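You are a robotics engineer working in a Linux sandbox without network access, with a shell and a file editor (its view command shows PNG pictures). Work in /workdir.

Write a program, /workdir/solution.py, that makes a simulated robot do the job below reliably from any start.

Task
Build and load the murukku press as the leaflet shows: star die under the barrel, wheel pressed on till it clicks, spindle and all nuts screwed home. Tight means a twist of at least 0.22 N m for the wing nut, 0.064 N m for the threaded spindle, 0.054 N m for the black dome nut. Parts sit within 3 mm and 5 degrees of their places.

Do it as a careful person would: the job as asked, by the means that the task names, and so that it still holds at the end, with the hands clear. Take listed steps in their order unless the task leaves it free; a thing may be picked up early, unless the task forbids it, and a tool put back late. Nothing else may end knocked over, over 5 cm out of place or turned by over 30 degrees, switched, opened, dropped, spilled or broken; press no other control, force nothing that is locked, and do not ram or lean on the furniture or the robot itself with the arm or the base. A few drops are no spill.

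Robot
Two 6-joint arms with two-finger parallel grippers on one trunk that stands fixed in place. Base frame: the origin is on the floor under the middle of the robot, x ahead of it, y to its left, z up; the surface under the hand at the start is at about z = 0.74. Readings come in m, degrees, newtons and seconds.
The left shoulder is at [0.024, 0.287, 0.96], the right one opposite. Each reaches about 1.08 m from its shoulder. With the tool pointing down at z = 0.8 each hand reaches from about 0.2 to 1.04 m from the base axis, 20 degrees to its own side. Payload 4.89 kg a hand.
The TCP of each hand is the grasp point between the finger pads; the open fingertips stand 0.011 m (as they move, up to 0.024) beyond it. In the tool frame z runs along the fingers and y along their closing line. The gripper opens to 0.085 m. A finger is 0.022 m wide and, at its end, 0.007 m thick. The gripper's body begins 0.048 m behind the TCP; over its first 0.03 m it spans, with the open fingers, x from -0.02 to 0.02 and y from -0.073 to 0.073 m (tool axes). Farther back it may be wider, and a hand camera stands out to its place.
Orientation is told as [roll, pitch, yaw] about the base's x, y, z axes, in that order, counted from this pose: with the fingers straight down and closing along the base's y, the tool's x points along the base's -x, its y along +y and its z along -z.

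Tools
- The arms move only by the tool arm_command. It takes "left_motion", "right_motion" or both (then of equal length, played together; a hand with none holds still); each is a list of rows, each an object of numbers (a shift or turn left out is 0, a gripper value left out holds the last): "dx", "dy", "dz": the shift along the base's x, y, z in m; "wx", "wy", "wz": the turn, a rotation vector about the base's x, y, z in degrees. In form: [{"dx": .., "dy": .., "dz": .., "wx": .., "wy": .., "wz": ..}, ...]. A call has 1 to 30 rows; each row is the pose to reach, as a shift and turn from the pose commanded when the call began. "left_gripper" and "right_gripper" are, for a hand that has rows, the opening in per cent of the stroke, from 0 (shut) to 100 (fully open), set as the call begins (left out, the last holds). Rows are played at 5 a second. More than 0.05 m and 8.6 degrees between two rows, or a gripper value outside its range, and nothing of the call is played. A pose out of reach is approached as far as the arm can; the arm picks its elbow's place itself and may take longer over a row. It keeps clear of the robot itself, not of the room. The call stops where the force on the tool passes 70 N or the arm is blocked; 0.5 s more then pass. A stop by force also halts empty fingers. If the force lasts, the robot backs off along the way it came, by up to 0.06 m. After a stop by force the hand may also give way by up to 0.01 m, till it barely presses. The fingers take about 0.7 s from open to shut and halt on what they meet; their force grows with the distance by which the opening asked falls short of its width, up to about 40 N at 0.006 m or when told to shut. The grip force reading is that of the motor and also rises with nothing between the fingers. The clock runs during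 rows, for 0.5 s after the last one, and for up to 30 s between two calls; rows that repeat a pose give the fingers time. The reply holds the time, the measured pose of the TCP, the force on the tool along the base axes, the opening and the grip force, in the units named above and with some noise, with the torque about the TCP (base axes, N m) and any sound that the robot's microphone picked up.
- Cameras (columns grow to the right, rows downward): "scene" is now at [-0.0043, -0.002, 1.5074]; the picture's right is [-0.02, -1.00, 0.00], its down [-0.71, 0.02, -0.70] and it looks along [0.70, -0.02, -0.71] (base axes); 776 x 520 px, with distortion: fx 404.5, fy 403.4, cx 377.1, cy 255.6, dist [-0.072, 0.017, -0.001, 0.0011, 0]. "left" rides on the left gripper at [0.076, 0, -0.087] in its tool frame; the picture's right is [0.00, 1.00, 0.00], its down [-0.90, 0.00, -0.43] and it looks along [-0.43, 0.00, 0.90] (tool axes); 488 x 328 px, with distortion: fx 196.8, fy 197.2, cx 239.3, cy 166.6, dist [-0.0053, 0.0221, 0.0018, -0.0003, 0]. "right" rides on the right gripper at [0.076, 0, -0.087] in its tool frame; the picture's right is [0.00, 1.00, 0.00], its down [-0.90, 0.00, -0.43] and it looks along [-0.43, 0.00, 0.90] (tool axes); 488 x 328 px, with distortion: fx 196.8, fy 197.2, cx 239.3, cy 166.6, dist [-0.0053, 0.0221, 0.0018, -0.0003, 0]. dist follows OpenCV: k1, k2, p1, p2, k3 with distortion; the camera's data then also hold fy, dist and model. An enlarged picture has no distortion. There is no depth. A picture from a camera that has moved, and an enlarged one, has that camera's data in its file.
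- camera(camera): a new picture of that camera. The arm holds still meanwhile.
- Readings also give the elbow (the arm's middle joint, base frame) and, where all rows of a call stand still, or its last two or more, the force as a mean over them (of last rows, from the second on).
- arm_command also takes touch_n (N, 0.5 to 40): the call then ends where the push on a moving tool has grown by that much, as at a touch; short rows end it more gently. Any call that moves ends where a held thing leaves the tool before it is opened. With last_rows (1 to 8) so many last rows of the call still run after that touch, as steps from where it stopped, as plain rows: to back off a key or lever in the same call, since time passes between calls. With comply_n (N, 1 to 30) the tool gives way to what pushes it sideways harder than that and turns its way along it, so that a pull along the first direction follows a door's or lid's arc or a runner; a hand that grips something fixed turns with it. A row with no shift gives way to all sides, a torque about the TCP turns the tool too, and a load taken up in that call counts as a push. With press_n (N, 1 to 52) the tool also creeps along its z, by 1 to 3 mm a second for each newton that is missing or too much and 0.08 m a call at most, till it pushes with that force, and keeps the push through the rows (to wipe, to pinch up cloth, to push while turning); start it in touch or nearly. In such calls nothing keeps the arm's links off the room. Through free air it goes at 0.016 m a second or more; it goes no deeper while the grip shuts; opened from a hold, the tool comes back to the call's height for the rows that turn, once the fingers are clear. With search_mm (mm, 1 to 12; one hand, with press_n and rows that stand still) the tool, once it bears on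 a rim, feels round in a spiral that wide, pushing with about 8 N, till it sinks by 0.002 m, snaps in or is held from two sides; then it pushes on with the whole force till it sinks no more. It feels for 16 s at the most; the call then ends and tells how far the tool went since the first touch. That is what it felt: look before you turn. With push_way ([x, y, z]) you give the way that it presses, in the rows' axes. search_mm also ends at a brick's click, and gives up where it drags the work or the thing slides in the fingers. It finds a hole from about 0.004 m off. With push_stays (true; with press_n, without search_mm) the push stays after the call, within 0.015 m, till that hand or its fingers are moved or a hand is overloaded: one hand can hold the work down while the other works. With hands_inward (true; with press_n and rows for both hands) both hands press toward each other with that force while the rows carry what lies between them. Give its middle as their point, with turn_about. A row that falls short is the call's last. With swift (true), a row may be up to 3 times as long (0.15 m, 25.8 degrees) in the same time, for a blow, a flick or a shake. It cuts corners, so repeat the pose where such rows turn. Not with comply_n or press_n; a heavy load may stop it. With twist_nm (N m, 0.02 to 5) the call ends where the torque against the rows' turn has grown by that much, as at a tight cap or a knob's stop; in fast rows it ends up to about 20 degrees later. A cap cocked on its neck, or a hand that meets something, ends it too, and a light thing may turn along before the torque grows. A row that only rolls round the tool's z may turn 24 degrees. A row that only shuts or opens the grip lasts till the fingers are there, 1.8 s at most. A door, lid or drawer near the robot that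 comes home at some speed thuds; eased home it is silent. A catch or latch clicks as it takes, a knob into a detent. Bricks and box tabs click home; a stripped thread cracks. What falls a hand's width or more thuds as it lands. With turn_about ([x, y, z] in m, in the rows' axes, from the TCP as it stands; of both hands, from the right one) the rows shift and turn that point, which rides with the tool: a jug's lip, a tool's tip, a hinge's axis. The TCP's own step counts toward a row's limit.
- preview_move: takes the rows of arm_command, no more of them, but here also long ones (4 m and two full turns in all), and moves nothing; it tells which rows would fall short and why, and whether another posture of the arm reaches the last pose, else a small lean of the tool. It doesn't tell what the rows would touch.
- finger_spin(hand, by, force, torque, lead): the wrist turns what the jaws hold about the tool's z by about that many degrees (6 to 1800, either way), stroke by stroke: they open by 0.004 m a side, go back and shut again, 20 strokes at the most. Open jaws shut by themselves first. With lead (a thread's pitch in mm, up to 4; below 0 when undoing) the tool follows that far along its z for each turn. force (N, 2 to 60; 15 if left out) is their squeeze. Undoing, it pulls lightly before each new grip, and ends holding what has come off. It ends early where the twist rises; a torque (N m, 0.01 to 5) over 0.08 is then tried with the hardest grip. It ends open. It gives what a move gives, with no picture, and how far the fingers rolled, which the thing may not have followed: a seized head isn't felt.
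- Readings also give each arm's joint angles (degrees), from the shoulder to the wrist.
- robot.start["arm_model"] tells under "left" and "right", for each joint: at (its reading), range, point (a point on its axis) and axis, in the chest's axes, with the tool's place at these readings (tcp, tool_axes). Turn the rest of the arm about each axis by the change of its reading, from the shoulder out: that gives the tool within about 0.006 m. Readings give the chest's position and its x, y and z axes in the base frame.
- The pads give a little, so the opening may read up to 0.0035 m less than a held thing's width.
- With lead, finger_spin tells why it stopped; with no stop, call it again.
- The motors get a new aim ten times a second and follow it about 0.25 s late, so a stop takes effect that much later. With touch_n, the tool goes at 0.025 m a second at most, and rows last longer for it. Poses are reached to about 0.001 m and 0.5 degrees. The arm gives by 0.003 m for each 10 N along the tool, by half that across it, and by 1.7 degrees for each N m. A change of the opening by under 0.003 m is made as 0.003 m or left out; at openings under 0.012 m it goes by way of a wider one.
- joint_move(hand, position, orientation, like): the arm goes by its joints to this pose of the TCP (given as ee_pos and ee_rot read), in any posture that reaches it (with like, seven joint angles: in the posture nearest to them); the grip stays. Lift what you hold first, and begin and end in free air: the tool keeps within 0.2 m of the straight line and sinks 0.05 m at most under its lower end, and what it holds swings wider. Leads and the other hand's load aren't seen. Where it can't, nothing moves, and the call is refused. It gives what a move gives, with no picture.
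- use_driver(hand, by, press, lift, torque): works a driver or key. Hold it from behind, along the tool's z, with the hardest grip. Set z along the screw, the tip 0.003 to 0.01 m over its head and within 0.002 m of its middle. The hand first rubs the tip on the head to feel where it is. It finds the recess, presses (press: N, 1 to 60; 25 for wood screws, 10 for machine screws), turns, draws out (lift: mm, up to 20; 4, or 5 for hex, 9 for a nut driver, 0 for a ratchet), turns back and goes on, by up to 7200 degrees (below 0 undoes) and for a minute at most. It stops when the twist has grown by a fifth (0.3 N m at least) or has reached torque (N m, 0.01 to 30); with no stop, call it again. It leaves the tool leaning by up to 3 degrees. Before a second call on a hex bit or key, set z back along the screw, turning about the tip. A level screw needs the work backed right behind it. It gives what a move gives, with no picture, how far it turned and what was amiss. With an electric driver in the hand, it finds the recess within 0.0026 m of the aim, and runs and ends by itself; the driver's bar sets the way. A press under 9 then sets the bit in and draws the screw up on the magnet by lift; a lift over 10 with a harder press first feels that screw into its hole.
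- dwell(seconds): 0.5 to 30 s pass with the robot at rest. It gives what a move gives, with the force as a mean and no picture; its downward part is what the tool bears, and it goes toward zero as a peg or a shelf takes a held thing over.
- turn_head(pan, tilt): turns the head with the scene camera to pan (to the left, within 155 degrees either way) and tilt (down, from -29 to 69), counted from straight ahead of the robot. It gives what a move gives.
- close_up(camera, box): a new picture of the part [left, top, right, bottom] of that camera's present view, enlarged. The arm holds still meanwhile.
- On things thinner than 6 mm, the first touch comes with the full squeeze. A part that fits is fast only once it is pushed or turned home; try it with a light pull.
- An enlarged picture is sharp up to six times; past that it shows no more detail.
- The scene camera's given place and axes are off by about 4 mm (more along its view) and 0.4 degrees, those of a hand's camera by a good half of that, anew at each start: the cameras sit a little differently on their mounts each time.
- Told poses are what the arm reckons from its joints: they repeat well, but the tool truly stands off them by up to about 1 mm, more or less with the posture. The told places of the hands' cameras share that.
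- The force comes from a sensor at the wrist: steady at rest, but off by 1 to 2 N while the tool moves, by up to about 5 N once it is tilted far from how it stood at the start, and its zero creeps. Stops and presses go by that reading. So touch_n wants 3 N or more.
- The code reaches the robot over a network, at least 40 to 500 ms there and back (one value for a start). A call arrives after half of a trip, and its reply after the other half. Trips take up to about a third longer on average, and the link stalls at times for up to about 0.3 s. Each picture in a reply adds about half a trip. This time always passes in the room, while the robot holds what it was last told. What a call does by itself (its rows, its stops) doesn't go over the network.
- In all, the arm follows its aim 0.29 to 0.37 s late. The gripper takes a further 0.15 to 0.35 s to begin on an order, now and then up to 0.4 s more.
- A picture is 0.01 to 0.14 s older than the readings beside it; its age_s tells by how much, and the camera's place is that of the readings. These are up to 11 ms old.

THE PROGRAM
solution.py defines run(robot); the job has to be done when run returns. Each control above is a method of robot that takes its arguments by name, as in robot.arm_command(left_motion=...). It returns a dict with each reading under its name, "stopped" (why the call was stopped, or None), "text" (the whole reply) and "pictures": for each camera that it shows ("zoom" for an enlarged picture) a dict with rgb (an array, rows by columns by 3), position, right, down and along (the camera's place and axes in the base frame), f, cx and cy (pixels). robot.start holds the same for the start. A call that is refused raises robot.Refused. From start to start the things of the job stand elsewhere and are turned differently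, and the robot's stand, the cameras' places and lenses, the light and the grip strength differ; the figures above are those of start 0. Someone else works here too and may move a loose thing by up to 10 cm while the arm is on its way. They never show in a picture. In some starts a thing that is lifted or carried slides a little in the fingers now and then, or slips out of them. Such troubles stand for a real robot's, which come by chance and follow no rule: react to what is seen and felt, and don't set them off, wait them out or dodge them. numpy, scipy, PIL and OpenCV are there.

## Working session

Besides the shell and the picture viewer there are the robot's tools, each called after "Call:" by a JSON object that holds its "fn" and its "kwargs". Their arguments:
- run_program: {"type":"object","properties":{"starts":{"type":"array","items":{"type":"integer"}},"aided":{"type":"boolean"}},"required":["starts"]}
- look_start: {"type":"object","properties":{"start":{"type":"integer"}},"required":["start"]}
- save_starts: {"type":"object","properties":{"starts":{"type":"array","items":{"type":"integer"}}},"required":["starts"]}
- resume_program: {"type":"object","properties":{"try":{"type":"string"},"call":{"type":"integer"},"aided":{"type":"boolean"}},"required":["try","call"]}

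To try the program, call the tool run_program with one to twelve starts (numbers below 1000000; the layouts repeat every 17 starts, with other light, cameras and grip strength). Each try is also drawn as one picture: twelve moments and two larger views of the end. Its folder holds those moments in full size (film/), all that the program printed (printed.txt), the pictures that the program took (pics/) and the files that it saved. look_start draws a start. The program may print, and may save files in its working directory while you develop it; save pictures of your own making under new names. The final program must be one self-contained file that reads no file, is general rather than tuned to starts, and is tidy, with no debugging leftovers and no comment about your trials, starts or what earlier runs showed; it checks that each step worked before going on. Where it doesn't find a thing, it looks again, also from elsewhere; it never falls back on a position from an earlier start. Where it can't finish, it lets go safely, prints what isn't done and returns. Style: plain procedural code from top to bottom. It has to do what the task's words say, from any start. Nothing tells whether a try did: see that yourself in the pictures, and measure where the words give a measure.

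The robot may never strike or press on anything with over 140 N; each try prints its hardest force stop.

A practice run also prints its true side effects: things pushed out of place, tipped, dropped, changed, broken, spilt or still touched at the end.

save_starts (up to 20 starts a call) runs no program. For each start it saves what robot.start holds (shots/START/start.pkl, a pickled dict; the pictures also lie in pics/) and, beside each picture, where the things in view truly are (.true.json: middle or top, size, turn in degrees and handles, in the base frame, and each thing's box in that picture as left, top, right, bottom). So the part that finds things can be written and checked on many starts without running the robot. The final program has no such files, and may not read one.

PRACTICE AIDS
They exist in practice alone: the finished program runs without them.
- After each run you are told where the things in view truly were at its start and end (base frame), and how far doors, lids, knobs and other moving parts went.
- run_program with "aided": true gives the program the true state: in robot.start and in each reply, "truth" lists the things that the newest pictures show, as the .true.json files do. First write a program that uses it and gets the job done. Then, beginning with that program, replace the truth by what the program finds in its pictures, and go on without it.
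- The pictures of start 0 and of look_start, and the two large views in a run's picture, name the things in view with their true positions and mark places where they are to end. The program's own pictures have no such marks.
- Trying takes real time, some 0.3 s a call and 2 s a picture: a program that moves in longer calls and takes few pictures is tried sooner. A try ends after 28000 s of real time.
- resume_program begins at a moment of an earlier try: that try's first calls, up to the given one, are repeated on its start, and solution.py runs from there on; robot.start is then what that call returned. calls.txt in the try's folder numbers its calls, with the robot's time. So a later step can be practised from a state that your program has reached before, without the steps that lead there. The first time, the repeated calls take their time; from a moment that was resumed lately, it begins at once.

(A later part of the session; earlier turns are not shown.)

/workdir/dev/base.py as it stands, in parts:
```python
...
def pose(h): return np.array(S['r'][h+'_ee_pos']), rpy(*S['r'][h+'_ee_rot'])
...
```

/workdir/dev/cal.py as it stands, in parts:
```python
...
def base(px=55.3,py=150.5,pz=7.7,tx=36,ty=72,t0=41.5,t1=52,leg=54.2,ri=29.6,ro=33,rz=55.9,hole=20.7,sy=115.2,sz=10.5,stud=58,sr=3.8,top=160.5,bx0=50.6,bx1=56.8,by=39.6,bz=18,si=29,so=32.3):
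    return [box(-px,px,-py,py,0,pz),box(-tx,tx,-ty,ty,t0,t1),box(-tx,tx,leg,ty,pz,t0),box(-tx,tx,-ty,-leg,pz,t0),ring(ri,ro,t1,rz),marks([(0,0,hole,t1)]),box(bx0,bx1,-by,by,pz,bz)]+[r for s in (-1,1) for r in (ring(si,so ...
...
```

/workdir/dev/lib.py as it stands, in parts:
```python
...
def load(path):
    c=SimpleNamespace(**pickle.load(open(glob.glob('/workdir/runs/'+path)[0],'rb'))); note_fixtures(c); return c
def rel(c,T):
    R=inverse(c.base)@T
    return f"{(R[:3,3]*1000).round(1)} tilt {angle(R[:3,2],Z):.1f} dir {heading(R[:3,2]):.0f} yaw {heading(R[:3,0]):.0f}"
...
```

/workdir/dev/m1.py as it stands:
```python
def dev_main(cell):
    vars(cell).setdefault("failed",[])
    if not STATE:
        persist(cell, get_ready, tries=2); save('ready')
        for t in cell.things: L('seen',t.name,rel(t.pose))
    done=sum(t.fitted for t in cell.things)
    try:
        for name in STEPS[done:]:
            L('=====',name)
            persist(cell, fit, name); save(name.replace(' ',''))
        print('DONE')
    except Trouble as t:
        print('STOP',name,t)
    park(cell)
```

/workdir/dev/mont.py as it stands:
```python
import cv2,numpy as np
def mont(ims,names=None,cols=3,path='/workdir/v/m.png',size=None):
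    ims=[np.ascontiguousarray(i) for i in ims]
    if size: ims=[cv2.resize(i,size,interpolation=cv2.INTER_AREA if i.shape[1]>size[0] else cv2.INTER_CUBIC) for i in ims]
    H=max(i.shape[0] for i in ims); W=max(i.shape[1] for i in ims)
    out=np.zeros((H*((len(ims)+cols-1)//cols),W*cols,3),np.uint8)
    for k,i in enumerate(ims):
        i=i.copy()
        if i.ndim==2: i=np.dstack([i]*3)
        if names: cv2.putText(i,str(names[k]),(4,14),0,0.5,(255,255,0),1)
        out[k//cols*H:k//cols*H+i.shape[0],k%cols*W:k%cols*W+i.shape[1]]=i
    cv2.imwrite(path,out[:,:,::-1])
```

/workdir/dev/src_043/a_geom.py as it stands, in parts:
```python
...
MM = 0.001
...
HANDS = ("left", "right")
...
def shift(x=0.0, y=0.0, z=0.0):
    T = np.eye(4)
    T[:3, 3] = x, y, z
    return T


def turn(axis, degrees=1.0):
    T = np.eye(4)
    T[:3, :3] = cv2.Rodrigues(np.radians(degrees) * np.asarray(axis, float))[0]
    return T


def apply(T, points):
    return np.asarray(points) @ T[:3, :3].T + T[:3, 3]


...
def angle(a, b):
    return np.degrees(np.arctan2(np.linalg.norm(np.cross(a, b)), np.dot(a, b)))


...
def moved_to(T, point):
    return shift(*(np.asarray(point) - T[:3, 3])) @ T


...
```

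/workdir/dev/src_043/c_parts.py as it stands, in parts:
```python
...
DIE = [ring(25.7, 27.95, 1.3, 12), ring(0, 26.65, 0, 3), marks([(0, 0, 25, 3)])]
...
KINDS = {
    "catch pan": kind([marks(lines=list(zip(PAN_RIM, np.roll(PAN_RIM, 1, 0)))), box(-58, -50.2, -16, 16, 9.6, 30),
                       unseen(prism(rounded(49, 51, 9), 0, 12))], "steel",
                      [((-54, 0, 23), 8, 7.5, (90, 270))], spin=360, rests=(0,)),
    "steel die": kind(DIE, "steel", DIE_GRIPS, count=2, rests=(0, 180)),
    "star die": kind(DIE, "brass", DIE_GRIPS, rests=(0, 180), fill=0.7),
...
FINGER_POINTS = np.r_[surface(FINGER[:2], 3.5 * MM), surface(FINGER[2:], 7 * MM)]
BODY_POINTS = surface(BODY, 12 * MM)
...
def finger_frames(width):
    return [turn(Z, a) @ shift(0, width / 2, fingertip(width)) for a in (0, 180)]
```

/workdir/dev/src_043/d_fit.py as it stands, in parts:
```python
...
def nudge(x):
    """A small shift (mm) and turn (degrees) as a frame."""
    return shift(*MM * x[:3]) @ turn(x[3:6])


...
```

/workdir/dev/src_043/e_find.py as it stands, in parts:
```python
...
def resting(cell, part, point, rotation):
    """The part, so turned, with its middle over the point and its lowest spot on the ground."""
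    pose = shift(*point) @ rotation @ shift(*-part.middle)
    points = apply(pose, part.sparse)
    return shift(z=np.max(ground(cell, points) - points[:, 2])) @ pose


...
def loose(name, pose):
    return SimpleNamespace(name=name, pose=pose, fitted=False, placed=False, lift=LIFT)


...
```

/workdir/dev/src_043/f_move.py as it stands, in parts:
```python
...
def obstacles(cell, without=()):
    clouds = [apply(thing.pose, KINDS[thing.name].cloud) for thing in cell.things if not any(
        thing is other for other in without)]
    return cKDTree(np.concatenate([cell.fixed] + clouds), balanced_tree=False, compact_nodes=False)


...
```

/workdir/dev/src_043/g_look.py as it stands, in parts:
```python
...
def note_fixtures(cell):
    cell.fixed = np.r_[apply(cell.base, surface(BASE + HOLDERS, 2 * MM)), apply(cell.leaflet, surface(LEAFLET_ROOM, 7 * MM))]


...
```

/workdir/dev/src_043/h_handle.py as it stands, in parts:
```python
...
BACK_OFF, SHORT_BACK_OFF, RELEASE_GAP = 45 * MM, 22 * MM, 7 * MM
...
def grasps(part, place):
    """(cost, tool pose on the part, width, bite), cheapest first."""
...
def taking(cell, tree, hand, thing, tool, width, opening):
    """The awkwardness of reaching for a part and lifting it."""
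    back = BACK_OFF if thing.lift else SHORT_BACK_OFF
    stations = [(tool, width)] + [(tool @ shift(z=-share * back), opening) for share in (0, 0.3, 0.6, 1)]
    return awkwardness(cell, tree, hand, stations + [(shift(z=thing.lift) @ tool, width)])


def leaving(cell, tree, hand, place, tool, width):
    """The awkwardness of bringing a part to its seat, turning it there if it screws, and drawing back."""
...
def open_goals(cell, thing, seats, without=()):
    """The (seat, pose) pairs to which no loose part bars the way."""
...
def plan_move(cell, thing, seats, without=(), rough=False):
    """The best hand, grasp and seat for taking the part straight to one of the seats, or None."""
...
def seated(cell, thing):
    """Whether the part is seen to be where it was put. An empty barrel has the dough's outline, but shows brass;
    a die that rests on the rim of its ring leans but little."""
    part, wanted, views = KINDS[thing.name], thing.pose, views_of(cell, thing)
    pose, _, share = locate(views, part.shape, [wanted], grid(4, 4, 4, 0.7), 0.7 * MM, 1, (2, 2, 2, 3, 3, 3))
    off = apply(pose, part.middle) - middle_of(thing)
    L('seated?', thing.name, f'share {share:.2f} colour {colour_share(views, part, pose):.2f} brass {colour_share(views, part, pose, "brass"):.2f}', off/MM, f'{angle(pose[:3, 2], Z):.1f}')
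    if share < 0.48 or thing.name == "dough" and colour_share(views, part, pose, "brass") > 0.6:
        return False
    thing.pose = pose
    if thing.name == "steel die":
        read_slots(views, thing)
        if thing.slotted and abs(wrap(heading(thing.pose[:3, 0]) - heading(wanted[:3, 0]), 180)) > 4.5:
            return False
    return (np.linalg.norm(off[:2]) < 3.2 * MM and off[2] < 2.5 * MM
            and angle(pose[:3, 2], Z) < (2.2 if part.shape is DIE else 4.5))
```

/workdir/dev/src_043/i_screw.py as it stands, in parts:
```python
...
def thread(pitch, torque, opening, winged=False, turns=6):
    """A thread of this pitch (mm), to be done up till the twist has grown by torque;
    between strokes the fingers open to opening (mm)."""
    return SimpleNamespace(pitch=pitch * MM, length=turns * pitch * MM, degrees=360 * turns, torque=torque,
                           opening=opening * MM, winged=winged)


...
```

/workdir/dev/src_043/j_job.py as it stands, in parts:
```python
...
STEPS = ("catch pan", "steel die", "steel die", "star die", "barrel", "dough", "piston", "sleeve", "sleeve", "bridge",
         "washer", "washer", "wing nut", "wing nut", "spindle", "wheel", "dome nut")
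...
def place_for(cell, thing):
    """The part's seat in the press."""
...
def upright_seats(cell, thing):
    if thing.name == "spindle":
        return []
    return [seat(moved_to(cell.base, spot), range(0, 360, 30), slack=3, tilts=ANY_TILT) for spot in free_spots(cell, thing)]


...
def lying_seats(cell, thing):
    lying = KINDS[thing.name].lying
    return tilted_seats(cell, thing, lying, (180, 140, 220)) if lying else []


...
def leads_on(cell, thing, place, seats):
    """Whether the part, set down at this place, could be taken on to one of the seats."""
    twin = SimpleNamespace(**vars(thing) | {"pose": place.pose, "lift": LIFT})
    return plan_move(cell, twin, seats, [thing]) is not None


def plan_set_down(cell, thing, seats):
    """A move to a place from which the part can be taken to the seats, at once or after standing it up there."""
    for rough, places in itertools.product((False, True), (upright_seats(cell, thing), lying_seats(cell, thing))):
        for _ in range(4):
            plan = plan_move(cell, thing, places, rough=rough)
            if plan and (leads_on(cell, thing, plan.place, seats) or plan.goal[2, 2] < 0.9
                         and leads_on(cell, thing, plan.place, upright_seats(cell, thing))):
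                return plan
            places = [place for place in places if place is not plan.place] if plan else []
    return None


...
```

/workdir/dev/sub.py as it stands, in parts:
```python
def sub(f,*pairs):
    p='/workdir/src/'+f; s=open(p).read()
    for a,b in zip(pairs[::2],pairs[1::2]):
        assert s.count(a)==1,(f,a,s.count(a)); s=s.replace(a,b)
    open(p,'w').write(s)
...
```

```bash
cd /workdir && cat > dev/x2.py <<'E'
exec(open('/workdir/dev/lib.py').read())
c=load('043_start21/state_0453*')
t=[t for t in c.things if t.name=='wing nut' and not t.fitted][0]
t.pose=resting(c,KINDS['wing nut'],apply(c.base,[-0.1405,-0.0445,0]),turn(Z,230)@turn(X,90)); t.level=True
print(rel(c,t.pose))
seats=[place_for(c,t)]
places=upright_seats(c,t)
for k in range(4):
    t0=time.time(); p=plan_move(c,t,places)
    if not p: print('none'); break
    print(p.hand,p.cost,rel(c,p.goal),'leads',leads_on(c,t,p.place,seats),time.time()-t0)
    for yaw in (0,30,60,90,120,150):
        tw=SimpleNamespace(**vars(t)|{'pose':p.place.pose@turn(Z,yaw)}); q=plan_move(c,tw,seats,[t]); print('   ',yaw,q and (q.hand,round(q.cost,2)))
    places=[x for x in places if x is not p.place]
for o in c.things: print(o.name,o.fitted,rel(c,o.pose))
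E
OMP_NUM_THREADS=1 python3 dev/x2.py; diff dev/src_027/j_job.py src/j_job.py | head -80
```

```text
[-133.   -50.9    8.4] tilt 89.9 dir 140 yaw -130
right 4.179755963117914 [-140.  -45.   -0.] tilt 0.0 dir 111 yaw 150 leads False 3.4122049808502197
    0 None
    30 None
    60 None
    90 None
    120 None
    150 None
right 4.200254448378208 [-185.   45.   -0.] tilt 0.0 dir 111 yaw 180 leads False 2.78745174407959
    0 None
    30 None
    60 None
    90 None
    120 None
    150 None
right 4.208388710785462 [-140.  135.   -0.] tilt 0.0 dir 111 yaw 180 leads False 2.0668227672576904
    0 None
    30 None
    60 None
    90 None
    120 None
    150 None
right 4.2292589538189995 [-185.  225.    0.] tilt 0.0 dir 111 yaw 180 leads False 1.3413827419281006
    0 None
    30 None
    60 None
    90 None
    120 None
    150 None
catch pan True [0.7 0.4 6.7] tilt 0.4 dir -87 yaw 0
steel die True [   0.1 -116.6    8.7] tilt 0.1 dir 54 yaw 17
sleeve True [-0.1 58.1 51.8] tilt 0.1 dir 48 yaw -0
sleeve True [  0.3 -58.6  52.2] tilt 0.1 dir -34 yaw -0
bridge True [ -0.1   0.2 135. ] tilt 0.4 dir -83 yaw 0
washer True [  0.3  58.4 148.5] tilt 2.2 dir 22 yaw -0
washer True [  0.1 -58.6 148.5] tilt 2.1 dir -45 yaw 0
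spindle False [ -80.  -228.    27.1] tilt 104.6 dir 137 yaw -133
wheel False [ -98.9 -332.6    0.2] tilt 0.4 dir 152 yaw 57
steel die True [  0. 116.   8.] tilt 0.2 dir 6 yaw -1
star die True [ 0.3 -0.4 51.7] tilt 0.3 dir 125 yaw -0
barrel True [-0.3 -0.5 54.7] tilt 0.2 dir -19 yaw -0
piston True [-0.3 -0.8 91. ] tilt 0.2 dir -0 yaw 0
dough True [-1.4 -0.7 53.7] tilt 2.0 dir 19 yaw -0
wing nut True [  0.5  58.1 150.1] tilt 0.0 dir 111 yaw 90
wing nut False [-133.   -50.9    8.4] tilt 89.9 dir 140 yaw -130
dome nut False [  62.2 -426.7    0.8] tilt 1.4 dir -17 yaw -0
11c11
<                            things=[], mistaken=[], held=None, heard="")
---
>                            things=[], mistaken=[], failed=[], held=None, heard="")
41c41
<                     (0, 180) if thing.slotted else ALL_ROUND, entry=3, drop=1)
---
>                     (0, 180) if thing.slotted else ALL_ROUND, entry=3, drop=1, grips=1)
43c43
<         return seat(on_base(cell, 0, 0, DECK_TOP), entry=4, drop=1)
---
>         return seat(on_base(cell, 0, 0, DECK_TOP), entry=4, drop=1, grips=1)
55c55
<         return seat(on_base(cell, 0, side * STUD_Y, 148), entry=12, drop=4.5)
---
>         return seat(on_base(cell, 0, side * STUD_Y, 148), entry=12, drop=6)
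63c63
<         return seat(over(cell, "spindle", 200.3), entry=24, slack=2.5, way_in=[(-25, 0, 34), (0, 0, 30)],
---
>         return seat(on_base(cell, 0, 0, 200.3), entry=24, slack=2.5, grips=1, way_in=[(-25, 0, 34), (0, 0, 30)],
65c65
<     return seat(over(cell, "spindle", 224), slack=2.5, grips=1, way_in=low, back_off=SHORT_BACK_OFF, thread=thread(1, 0.08, 32))
---
>     return seat(on_base(cell, 0, 0, 224), slack=2.5, grips=1, way_in=low, back_off=SHORT_BACK_OFF, thread=thread(1, 0.08, 32))
91,92c91,92
< def lying_seats(cell, thing):
<     """Places at which the part lies on its side, with its top toward the robot."""
---
> def tilted_seats(cell, thing, tilt, headings, roll=0):
>     """Places at which the part touches the ground at this tilt, with its top toward one of the headings."""
94,95c94,114
<     return [seat(resting(cell, part, spot, turn(Z, yaw - 90) @ turn(X, part.lying)), range(0, 360, 180 if part.spin else 15),
<                  slack=3, tilts=ANY_TILT) for spot in free_spots(cell, thing) for yaw in (0, 40, -40) if part.lying]
---
>     return [seat(resting(cell, part, spot, turn(Z, way + 90) @ turn(X, tilt) @ turn(Z, roll)),
>                  (0, 180) if part.spin == 180 else ALL_ROUND, slack=3, tilts=ANY_TILT)
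>             for spot in free_spots(cell, thing) for way in headings]
> 
> 
> def lying_seats(cell, thing):
>     lying = KINDS[thing.name].lying
>     return tilted_seats(cell, thing, lying, (180, 140, 220)) if lying else []
> 
> 
> def plan_tipping(cell, thing):
>     """A move that turns a capsized part so far over that it tips the right way when it is let go;
>     if there's no room for that, one that takes it to a clear place as it lies."""
>     tilt = angle(thing.pose[:3, 2], Z)
>     for goal, rough in itertools.product((30, 50, 70, tilt), (False, True)):
>         if tilt - goal > 45 or goal == tilt and not thing.placed:
>             places = [place for roll in (0, 90)[:1 + (KINDS[thing.name].spin == 180)]
>                       for place in tilted_seats(cell, thing, goal, (0, 60, -60, 120, -120), roll)]
>             if plan := plan_move(cell, thing, places, rough=rough):
>                 return plan
>     return None
107c126
<         while places:
---
>         for _ in range(4):
131c150
<                 cell.things = [known for known in cell.things if known is not other]
---
>                 forget(cell, other)
136a156,162
> def known_well(thing):
>     """The barrel's ends can be told apart only when it stands, and the spindle's tip is sure only when it lies level."""
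>     if thing.name == "barrel":
>         return thing.pose[2, 2] > 0.8
>     return thing.name != "spindle" or thing.level or thing.placed
> 
> 
139c165
<     or another is moved out of its way. The spindle's tip is known well enough only when it lies level."""
---
>     or another is moved out of its way."""
143c169
<         plan = plan_move(cell, thing, seats) if thing.level or thing.placed or name != "spindle" else None
---
>         plan = plan_move(cell, thing, seats) if known_well(thing) else None
148c174
```

```bash
cd /workdir && cat > dev/x2.py <<'E'
exec(open('/workdir/dev/lib.py').read())
c=load('043_start21/state_0453*')
t=[t for t in c.things if t.name=='wing nut' and not t.fitted][0]
t.pose=moved_to(c.base,apply(c.base,[-0.14,-0.045,0])); t.level=True
place=place_for(c,t); print(rel(c,place.pose), len(open_goals(c,t,[place])))
tree=obstacles(c,[t]); part=KINDS['wing nut']
for cost,grasp,w,b in grasps(part,place):
    for hand in HANDS:
        print(hand,'take',[round(taking(c,tree,hand,t,t.pose@grasp,w,w+g),2) for g in (0.014,0.007)],[round(leaving(c,tree,hand,place,place.pose@turn(Z,y)@grasp,w),1) for y in range(0,360,30)])
own=cKDTree(part.cloud)
for back in (0,12,24):
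    points = np.concatenate([apply(frame, FINGER_POINTS) for frame in finger_frames(w+RELEASE_GAP)] + [BODY_POINTS])
    print(own.query(apply(grasp @ shift(z=-back * MM), points), distance_upper_bound=2 * MM)[0].min())
print(len(c.failed))
print(plan_move(c,t,[place]))
E
OMP_NUM_THREADS=1 python3 dev/x2.py
```

```text
[  0.  -58.  157.5] tilt 0.0 dir 111 yaw 0 24
left take [np.float64(0.51), np.float64(0.51)] [inf, inf, inf, inf, inf, inf, inf, inf, inf, inf, inf, inf]
right take [np.float64(0.51), np.float64(0.51)] [inf, inf, inf, inf, inf, inf, inf, inf, inf, inf, inf, inf]
left take [np.float64(0.71), np.float64(0.71)] [inf, inf, inf, inf, inf, inf, inf, inf, inf, inf, inf, inf]
right take [np.float64(0.74), np.float64(0.74)] [inf, inf, inf, inf, inf, inf, inf, inf, inf, inf, inf, inf]
inf
inf
inf
1
None
```

```bash
cd /workdir && cat > dev/x2.py <<'E'
exec(open('/workdir/dev/lib.py').read())
for pat in ['043_start21/state_0453*','043_start31/state_0432*','043_start17/state_*wingnut*','043_start29/state_*wingnut*']:
    f=sorted(glob.glob('/workdir/runs/'+pat))[0]; c=load(f[len('/workdir/runs/'):])
    t=[t for t in c.things if t.name=='wing nut' and not t.fitted][0]
    place=place_for(c,t); part=KINDS['wing nut']; cost,grasp,w,b=grasps(part,place)[0]
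    tool=place.pose@grasp; last=shift(z=-place.thread.length)@tool
    print(pat,[rel(c,o.pose) for o in c.things if o.name in('washer','bridge') ])
    for tool_,wd in ((last,w),(last,w+RELEASE_GAP)):
        pts=apply(tool_, np.concatenate([apply(frame, FINGER_POINTS) for frame in finger_frames(wd)]))
        print('  ',[(o.name,round(cKDTree(apply(o.pose,KINDS[o.name].cloud)).query(pts)[0].min()*1000,2)) for o in c.things if o.name in('washer','bridge')], round(cKDTree(c.fixed).query(pts)[0].min()*1000,2))
E
OMP_NUM_THREADS=1 python3 dev/x2.py
```

```text
043_start21/state_0453* ['[ -0.1   0.2 135. ] tilt 0.4 dir -83 yaw 0', '[  0.3  58.4 148.5] tilt 2.2 dir 22 yaw -0', '[  0.1 -58.6 148.5] tilt 2.1 dir -45 yaw 0']
   [('bridge', np.float64(5.84)), ('washer', np.float64(79.62)), ('washer', np.float64(1.4))] 4.55
   [('bridge', np.float64(6.1)), ('washer', np.float64(76.96)), ('washer', np.float64(2.48))] 8.03
043_start31/state_0432* ['[  0.3  -0.8 135.6] tilt 0.3 dir 140 yaw 0', '[  1.   57.8 148.6] tilt 0.6 dir -87 yaw -0', '[ -0.5 -57.6 148.6] tilt 1.6 dir 21 yaw -0']
   [('bridge', np.float64(4.68)), ('washer', np.float64(79.21)), ('washer', np.float64(1.27))] 4.55
   [('bridge', np.float64(4.99)), ('washer', np.float64(76.56)), ('washer', np.float64(2.44))] 8.03
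043_start17/state_*wingnut* ['[  0.3   0.1 135.2] tilt 0.4 dir -36 yaw 0', '[  0.7  57.8 147.8] tilt 1.4 dir -155 yaw 15', '[  0.7 -58.5 146.7] tilt 1.4 dir 170 yaw 0']
   [('bridge', np.float64(5.44)), ('washer', np.float64(79.58)), ('washer', np.float64(3.35))] 4.55
   [('bridge', np.float64(5.72)), ('washer', np.float64(76.96)), ('washer', np.float64(3.99))] 8.03
043_start29/state_*wingnut* ['[  0.6  -0.  135.5] tilt 0.4 dir 102 yaw 0', '[  0.4  57.  148.5] tilt 1.6 dir 179 yaw 0', '[  0.8 -57.8 147.4] tilt 1.6 dir -154 yaw -0']
   [('bridge', np.float64(4.59)), ('washer', np.float64(78.54)), ('washer', np.float64(2.55))] 4.55
   [('bridge', np.float64(4.91)), ('washer', np.float64(75.91)), ('washer', np.float64(3.4))] 8.03
```

```bash
cd /workdir && cat > /tmp/e.py <<'E'
exec(open('/workdir/dev/sub.py').read())
sub('h_handle.py','''    return (np.linalg.norm(off[:2]) < 3.2 * MM and off[2] < 2.5 * MM
            and angle(pose[:3, 2], Z) < (2.2 if part.shape is DIE else 4.5))
''','''    if np.linalg.norm(off[:2]) > 3.2 * MM or off[2] > 2.5 * MM or angle(pose[:3, 2], Z) > (2.2 if part.shape is DIE else 4.5):
        return False
    thing.pose = shift(*off[:2]) @ wanted
    return True
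''')
sub('j_job.py','''    for rough, places in itertools.product((False, True), (upright_seats(cell, thing), lying_seats(cell, thing))):
        for _ in range(4):
            plan = plan_move(cell, thing, places, rough=rough)
            if plan and (leads_on(cell, thing, plan.place, seats) or plan.goal[2, 2] < 0.9
                         and leads_on(cell, thing, plan.place, upright_seats(cell, thing))):
                return plan
''','''    upright = [place for place in upright_seats(cell, thing) if leads_on(cell, thing, place, seats)]
    for rough, places in itertools.product((False, True), (upright, lying_seats(cell, thing))):
        for _ in range(4):
            plan = plan_move(cell, thing, places, rough=rough)
            if plan and (places is upright or any(leads_on(cell, thing, plan.place, goals) for goals in (seats, upright))):
                return plan
''')
E
python3 /tmp/e.py
cat > dev/x2.py <<'E'
"seat feasibility with noisy fitted parts"
exec(open('/workdir/dev/lib.py').read())
from multiprocessing import Pool
cv2.setNumThreads(1)
c0=load('043_start21/state_0453*')
def one(a):
    k,(bx,by)=a; rng=np.random.default_rng(k); out=[]
    c=SimpleNamespace(base=shift(bx,by,0.752)@nudge(rng.normal(size=6)*[1,1,.5,.1,.1,.4]),things=[],failed=[],held=None,mistaken=[])
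    c.leaflet=c.base@inverse(c0.base)@c0.leaflet; note_fixtures(c)
    for name in STEPS:
        t=loose(name,np.eye(4)); t.slotted=not any(o.name==name for o in c.things); place=place_for(c,t); part=KINDS[name]; tree=obstacles(c)
        n=0; best=9
        for cost,grasp,w,b in grasps(part,place)[:600:(1 if name in('wing nut','catch pan','bridge') else 5)]:
            if cost>best or n>12: break
            for hand in HANDS:
                for y in list(place.yaws)[::(3 if len(place.yaws)>2 else 1)]:
                    v=leaving(c,tree,hand,place,place.pose@turn(Z,y)@grasp,w)
                    if v<np.inf: n+=1; best=min(best,cost+v)
        if n<4 or best>1.5: out.append(f'{name}:{n}/{best:.1f}')
        t.fitted=True; t.pose=shift(*rng.normal(size=2)*1.0*MM)@place.pose
        if place.thread: t.pose=place.pose@turn(Z,rng.uniform(0,360))@shift(z=-place.thread.length)
        c.things.append(t)
    return (bx,by),out
B=[(.805,0),(.855,.05),(.755,-.05),(.855,0),(.805,.05),(.855,-.05),(.705,.05),(.705,.1),(.755,-.1)]
with Pool() as p:
    for r in p.map(one,list(enumerate(B*3))): print(r)
E
nproc; time OMP_NUM_THREADS=1 python3 dev/x2.py
```

```text
2
((0.805, 0), [])
((0.855, 0.05), [])
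((0.755, -0.05), [])
((0.855, 0), ['dome nut:6/1.9'])
((0.805, 0.05), [])
((0.855, -0.05), [])
((0.705, 0.05), [])
((0.705, 0.1), [])
((0.755, -0.1), [])
((0.805, 0), [])
((0.855, 0.05), [])
((0.755, -0.05), [])
((0.855, 0), ['dome nut:13/1.9'])
((0.805, 0.05), [])
((0.855, -0.05), [])
((0.705, 0.05), [])
((0.705, 0.1), [])
((0.755, -0.1), [])
((0.805, 0), [])
((0.855, 0.05), [])
((0.755, -0.05), [])
((0.855, 0), ['dome nut:6/1.9'])
((0.805, 0.05), [])
((0.855, -0.05), [])
((0.705, 0.05), [])
((0.705, 0.1), [])
((0.755, -0.1), [])
real	0m50.317s
user	1m32.427s
sys	0m0.301s
```

```bash
cd /workdir && for r in 17 21 29 30 31 32; do echo "#### $r"; grep -E 'squeeze|seated\? dough|CRASH' runs/043_start$r/log.txt | cut -c1-150; grep -E 'TROUBLE' runs/043_start$r/log.txt | grep -v 'no way to take' | cut -c1-150; done; for r in 17 29 32; do echo "## $r"; grep -E 'twist |pull|snap|click' runs/043_start$r/log.txt | grep -v '   >' | awk '{printf "%s %s %s|", $2,$3,$4}' | sed 's/twist //g'| cut -c1-900; echo; done
```

```text
#### 17
[186|463s] squeeze [0.7, 0.8, 0.6]
[205|514s] squeeze [1.8, 1.8, 1.5]
[225|555s] seated? dough share 0.54 colour 0.00 brass 0.13 [ 0.17  0.83 -2.2 ] 0.1
[77|194s] TROUBLE the arm was stopped on its way (stopped in row 4 (left hand): the held thing left the tool; the commanded pose is now the measured o
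[192|463s] TROUBLE the grip on the dough is too slack 
[237|578s] TROUBLE the piston has slid in the fingers 
[394|947s] TROUBLE the fingers don't hold the wing nut 
#### 21
[56|140s] squeeze [2.2, 2.1, 2.3]
[210|512s] squeeze [2.8, 2.9, 2.7]
[229|544s] seated? dough share 0.87 colour 0.10 brass 0.13 [-0.63  0.04 -1.29] 2.0
[121|288s] TROUBLE the steel die isn't where it was 
#### 29
[157|371s] squeeze [2.1, 1.9, 2.1]
[182|425s] squeeze [2.5, 3.0, 2.7]
[201|456s] seated? dough share 0.67 colour 0.29 brass 0.11 [ 1.16 -1.81  0.38] 1.4
[421|984s] TROUBLE the fingers don't hold the wing nut 
[449|1101s] TROUBLE the fingers don't hold the wing nut 
#### 30
[177|405s] squeeze [2.0, 1.6, 1.7]
[197|441s] seated? dough share 0.77 colour 0.10 brass 0.13 [ 0.38  0.24 -0.09] 0.4
#### 31
[185|441s] squeeze [2.2, 2.1, 2.0]
[205|479s] seated? dough share 0.76 colour 0.03 brass 0.12 [-0.25  0.29 -0.33] 0.3
[134|296s] TROUBLE the barrel isn't where it was 
#### 32
[175|424s] squeeze [2.7, 2.1, 2.5]
[194|455s] seated? dough share 0.77 colour 0.00 brass 0.12 [ 0.82 -0.22  0.23] 0.3
## 17
pull [-0.1, 5.4]|2140 0.02|2150 -0.00|2160 0.03|2170 0.05|2180 0.08|2183 0.09|2187 0.12|2191 0.12|2195 0.14|2198 0.17|2202 0.13|2206 0.12|2210 0.14|2213 0.13|2217 0.06|2227 0.21|2231 0.28|2234 0.34|pull [-0.3, 5.5]|2140 0.03|2150 0.06|2160 0.06|2170 0.09|2173 0.12|2177 0.14|2181 0.15|2184 0.25|2188 0.16|2192 0.15|2196 0.12|2200 0.08|2204 0.06|2213 0.27|2217 0.30|2220 0.35|pull [0.3, 9.5]|2150 0.06|2170 0.15|2190 0.16|pull [-2.4, 5.3]|2149 0.34|2169 0.12|

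## 29
pull [-0.2, 5.1]|2140 0.02|2150 0.04|2159 0.05|2169 0.02|2179 0.20|2182 0.20|2186 0.20|2189 0.17|2193 0.13|2197 0.12|2200 0.13|2204 0.10|2208 0.04|2218 0.22|2221 0.37|pull [-0.4, 5.4]|2140 0.04|2150 0.04|2160 0.05|2169 0.09|2173 0.11|2177 0.12|2181 0.11|2184 0.17|2188 0.19|2192 0.15|2196 0.14|2199 0.09|2203 0.14|2207 0.07|2217 0.27|2220 0.32|2223 0.32|2227 0.42|pull [2.9, 9.3]|2150 0.11|2170 0.22|pull [-0.5, 5.5]|2149 0.07|2169 0.29|2188 0.23|

## 32
pull [0.3, 5.9]|2140 0.03|2149 0.03|2159 0.08|2163 0.08|2167 0.07|2177 0.13|2181 0.16|2184 0.19|2188 0.20|2192 0.23|2196 0.18|2200 0.17|2203 0.17|2207 0.10|2211 0.13|2215 0.34|pull [-0.0, 5.9]|2139 0.04|2149 0.04|2159 0.07|2163 0.10|2167 0.10|2170 0.10|2174 0.12|2178 0.18|2181 0.19|2185 0.22|2188 0.28|2192 0.23|2195 0.24|2199 0.15|2203 0.14|2206 0.11|2210 0.07|2214 0.30|2217 0.38|pull [-1.7, 7.0]|2150 0.09|2169 0.39|pull [-1.6, 3.6]|2149 0.24|2168 0.44|
```

View /workdir/runs/043_start32/film.png

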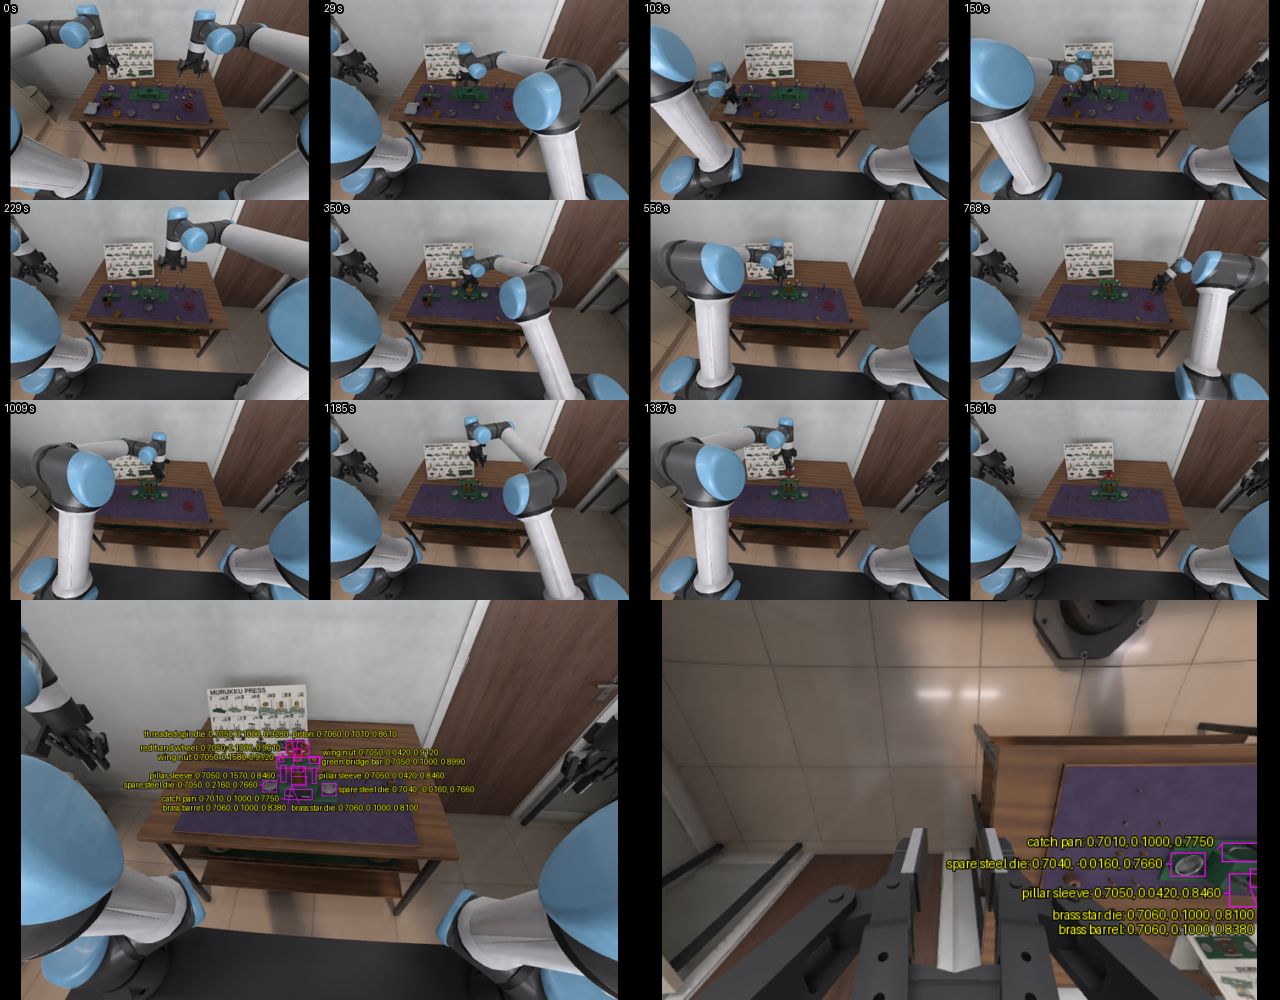

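```bash
cd /workdir && W=190 dev/lg 043_start29 | awk -F'[][|]' '$2>=405 && $2<=475' | grep -v -E 'fit_tumbled|stroke' | head -50; echo; W=190 dev/lg 043_start17 | awk -F'[][|]' '$2>=380 && $2<=396' | grep -v -E 'fit_tumbled|stroke' | head -20
```

```text
[405|917s] > arm l 1 {'gripper': 28.348} [ -0.5 58.2 176.8] [ 0.1 -0.1 -94.8] F [0.2 0.1 0.3] T [-0.01 0.04 -0.02] w 23.6 0.1 
[406|920s] ===== wing nut
[411|932s] locate inspect wing nut [ 116.9 -185.7 5.4] tilt 100.8 dir 62 yaw 148 share 0.31 moved 13.6mm 100.9deg 2.5s
[411|932s] locate inspect wing nut [ 119.8 -184.8 -3.8] tilt 89.9 dir 61 yaw -29 share 0.67 moved 0.3mm 0.5deg 0.1s
[415|966s] locate inspect wing nut [ 119.4 -184.7 -4.4] tilt 89.1 dir 61 yaw -29 share 0.66 moved 10.3mm 89.2deg 2.1s
[415|966s] locate inspect wing nut [ 119.4 -184.7 -4.3] tilt 89.9 dir 61 yaw -29 share 0.63 moved 0.4mm 0.2deg 0.1s
[415|966s] setdown plan wing nut right 2.55 [ 124.8 -179.7 20. ] tilt 164.9 dir 100 yaw -170 -> [-141.6 173.7 32.2] tilt 164.8 dir 100 yaw -89 part [-132.5 173.6 8.6] tilt 89.9 dir 140 yaw 5
[417|977s] locate pick wing nut [ 119.1 -184.5 -4.2] tilt 89.9 dir 61 yaw -29 share 0.62 moved 0.3mm 0.4deg 0.0s
[418|977s] > arm r 12 {'touch_n': 5} [ 125.3 -178.9 20.4] [15. 0.1 9.8] F [-0.8 -0.7 0.2] T [ 0.08 -0.1 -0.04] w 44.0 0.1 
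[419|980s] > arm r 1 {'gripper': 0.0} [ 125.2 -179.1 20.9] [15. 0.1 9.8] F [-1.2 -0.9 1.2] T [ 0.06 -0.1 -0.04] w 29.6 32.5 
[421|983s] > arm r 6 {} [ 124.9 -179.5 39.5] [15. 0. 9.8] F [ 0.1 -0.3 0.3] T [ 0.02 0.04 -0.01] w 0.0 26.5 stopped in row 3 (right hand): the held thing left the tool
[421|984s] TROUBLE the fingers don't hold the wing nut 
[422|984s] > arm r 1 {'gripper': 43.963} [ 124.8 -179.4 39.6] [15. 0. 9.8] F [-0.1 -0.2 0.2] T [ 0.02 0.02 -0.02] w 38.0 0.1 
[441|1030s] locate inspect wing nut [ 126.1 -170. 9.9] tilt 89.8 dir 115 yaw -155 share 0.25 moved 25.8mm 89.9deg 3.6s
[445|1064s] locate inspect wing nut [ 125.1 -162.8 1. ] tilt 127.2 dir 76 yaw -13 share 0.57 moved 15.2mm 127.3deg 3.5s
[445|1064s] locate inspect wing nut [ 125.4 -162.5 1.4] tilt 130.5 dir 77 yaw -13 share 0.50 moved 0.4mm 0.3deg 0.1s
[445|1064s] setdown plan wing nut right 0.87 [ 127.6 -157.8 20.2] tilt 179.9 dir 91 yaw -170 -> [-170.3 -362.6 32.1] tilt 179.9 dir 91 yaw 173 part [-173.7 -366.5 13.5] tilt 130.5 dir 60 yaw
[447|1096s] locate pick wing nut [ 124.9 -162.7 1.6] tilt 130.5 dir 77 yaw -13 share 0.58 moved 0.6mm 0.1deg 0.1s
[448|1096s] > arm r 12 {'touch_n': 5} [ 127.2 -157.7 20. ] [0.1 0. 9.8] F [0.2 0.5 0.6] T [-0.09 0.04 0.02] w 33.6 0.1 
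[449|1099s] > arm r 1 {'gripper': 0.0} [ 128.3 -157.8 21.3] [ 0.1 -0.2 9.7] F [3.1 0. 1.2] T [ 0. -0.01 0. ] w 12.4 33.3 
[449|1101s] TROUBLE the fingers don't hold the wing nut 
[450|1101s] > arm r 1 {'gripper': 31.842} [ 127.1 -157.8 20.2] [ 0.1 -0.2 9.7] F [ 0.2 0.2 -0.2] T [-0.04 0.04 0.01] w 26.4 0.1 
[455|1108s] locate inspect wing nut [ 130.6 -165.6 -1.4] tilt 90.8 dir 98 yaw -172 share 0.41 moved 14.3mm 90.9deg 3.5s
[455|1108s] locate inspect wing nut [ 131.2 -165.8 -4.4] tilt 89.9 dir 99 yaw 9 share 0.49 moved 0.4mm 0.4deg 0.1s
[455|1108s] setdown plan wing nut right 2.48 [ 121.9 -161.4 21.5] tilt 140.0 dir 10 yaw -170 -> [-140.5 173.1 35.1] tilt 146.4 dir 52 yaw -129 part [-132.5 173.6 8.6] tilt 89.9 dir 140 yaw 5
[457|1141s] locate pick wing nut [ 128.5 -166.2 -4.2] tilt 89.9 dir 99 yaw 9 share 0.39 moved 2.7mm 0.1deg 0.1s
[458|1141s] > arm r 12 {'touch_n': 5} [ 119.4 -161.4 21.9] [ 0.1 -39.9 9.9] F [-0.4 -0.3 0.2] T [-0.02 0.02 0.06] w 26.8 0.1 
[459|1145s] > arm r 1 {'gripper': 0.0} [ 119.4 -161.5 21.7] [ 0.1 -39.9 9.9] F [-0.5 0. 0.3] T [-0.05 0.03 0.04] w 12.0 32.7 
[463|1155s] > arm r 11 {'touch_n': 4} [-140.5 173.2 35.1] [ 0.4 -33.5 51. ] F [-1.2 -0.6 1.3] T [ 0.05 -0.08 0. ] w 12.0 32.7 stopped in row 11 (right hand): TOUCH
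[464|1158s] > arm r 1 {'gripper': 23.079} [-140.5 173.2 35.1] [ 0.4 -33.5 51. ] F [-1. -0.9 1. ] T [ 0.04 -0.03 0.01] w 19.6 0.1 
[470|1173s] locate inspect wing nut [-131.1 174.7 8.6] tilt 90.7 dir 141 yaw -129 share 0.72 moved 13.3mm 90.8deg 2.3s
[470|1173s] setdown plan wing nut left 4.16 [-153.6 193.1 22.6] tilt 124.3 dir -39 yaw -40 -> [-152.4 67.9 28.9] tilt 145.0 dir 30 yaw -150 part [-140. 75. 0.] tilt 0.0 dir -89 yaw 120
[472|1185s] locate pick wing nut [-131.9 174.4 8.6] tilt 90.7 dir 141 yaw -129 share 0.74 moved 0.9mm 0.1deg 0.1s
[473|1185s] > arm l 12 {'touch_n': 5} [-154.2 192.3 22.4] [ -0.3 55.7 140.4] F [-0.1 2. 1.9] T [ 0. 0.2 -0.24] w 50.4 0.0 
[474|1189s] > arm l 1 {'gripper': 0.0} [-154.2 192.3 22.2] [ -0.3 55.7 140.4] F [-0.1 2.1 1.7] T [-0.02 0.19 -0.23] w 36.4 32.3 

[383|919s] locate seated washer [ 0.7 -58.5 146.7] tilt 1.4 dir 170 yaw 0 share 0.69 moved 1.6mm 1.4deg 0.1s
[383|919s] seated? washer share 0.69 colour 0.93 brass 0.00 [ 0.63 -0.49 -1.33] 1.3
[383|919s] ===== wing nut
[387|925s] locate inspect wing nut [ -86.3 -404.9 7.7] tilt 89.5 dir 99 yaw -171 share 0.70 moved 13.3mm 89.6deg 1.3s
[387|925s] setdown plan wing nut left 4.05 [ -91.1 -376.5 22.3] tilt 125.5 dir -80 yaw -82 -> [-102.1 -377.6 28.9] tilt 145.0 dir -60 yaw 120 part [ -95. -390. 0.] tilt 0.0 dir -69 yaw 30
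[390|939s] locate pick wing nut [ -86.4 -403.9 7.7] tilt 89.5 dir 99 yaw -171 share 0.70 moved 1.0mm 0.4deg 0.0s
[391|939s] > arm l 12 {'touch_n': 5} [ -90.6 -375.7 22.5] [-1.2 54.5 98.6] F [-2. 0. -0.9] T [-0.21 -0.1 0.23] w 50.5 0.1 
[392|943s] > arm l 1 {'gripper': 0.0} [ -90.6 -375.7 22.4] [-1.2 54.5 98.6] F [-2.4 -0.6 -1.2] T [-0.19 -0.14 0.29] w 36.5 32.7 
[394|945s] > arm l 6 {} [ -90.5 -375.6 54.7] [-1.2 54.6 98.6] F [-1.7 -1.3 -1.5] T [-0.2 -0.11 0.2 ] w 0.0 25.8 stopped in row 5 (left hand): the held thing left the tool
[394|947s] TROUBLE the fingers don't hold the wing nut 
[395|947s] > arm l 1 {'gripper': 50.356} [ -90.5 -375.6 54.8] [-1.2 54.5 98.6] F [-1.6 -1.2 -1.7] T [-0.21 -0.1 0.19] w 43.2 0.1 
```

```bash
cd /workdir && sed -i "/L('squeeze'/d" src/h_handle.py && python3 dev/build.py dev/m1.py
```

```text
2084 lines
```

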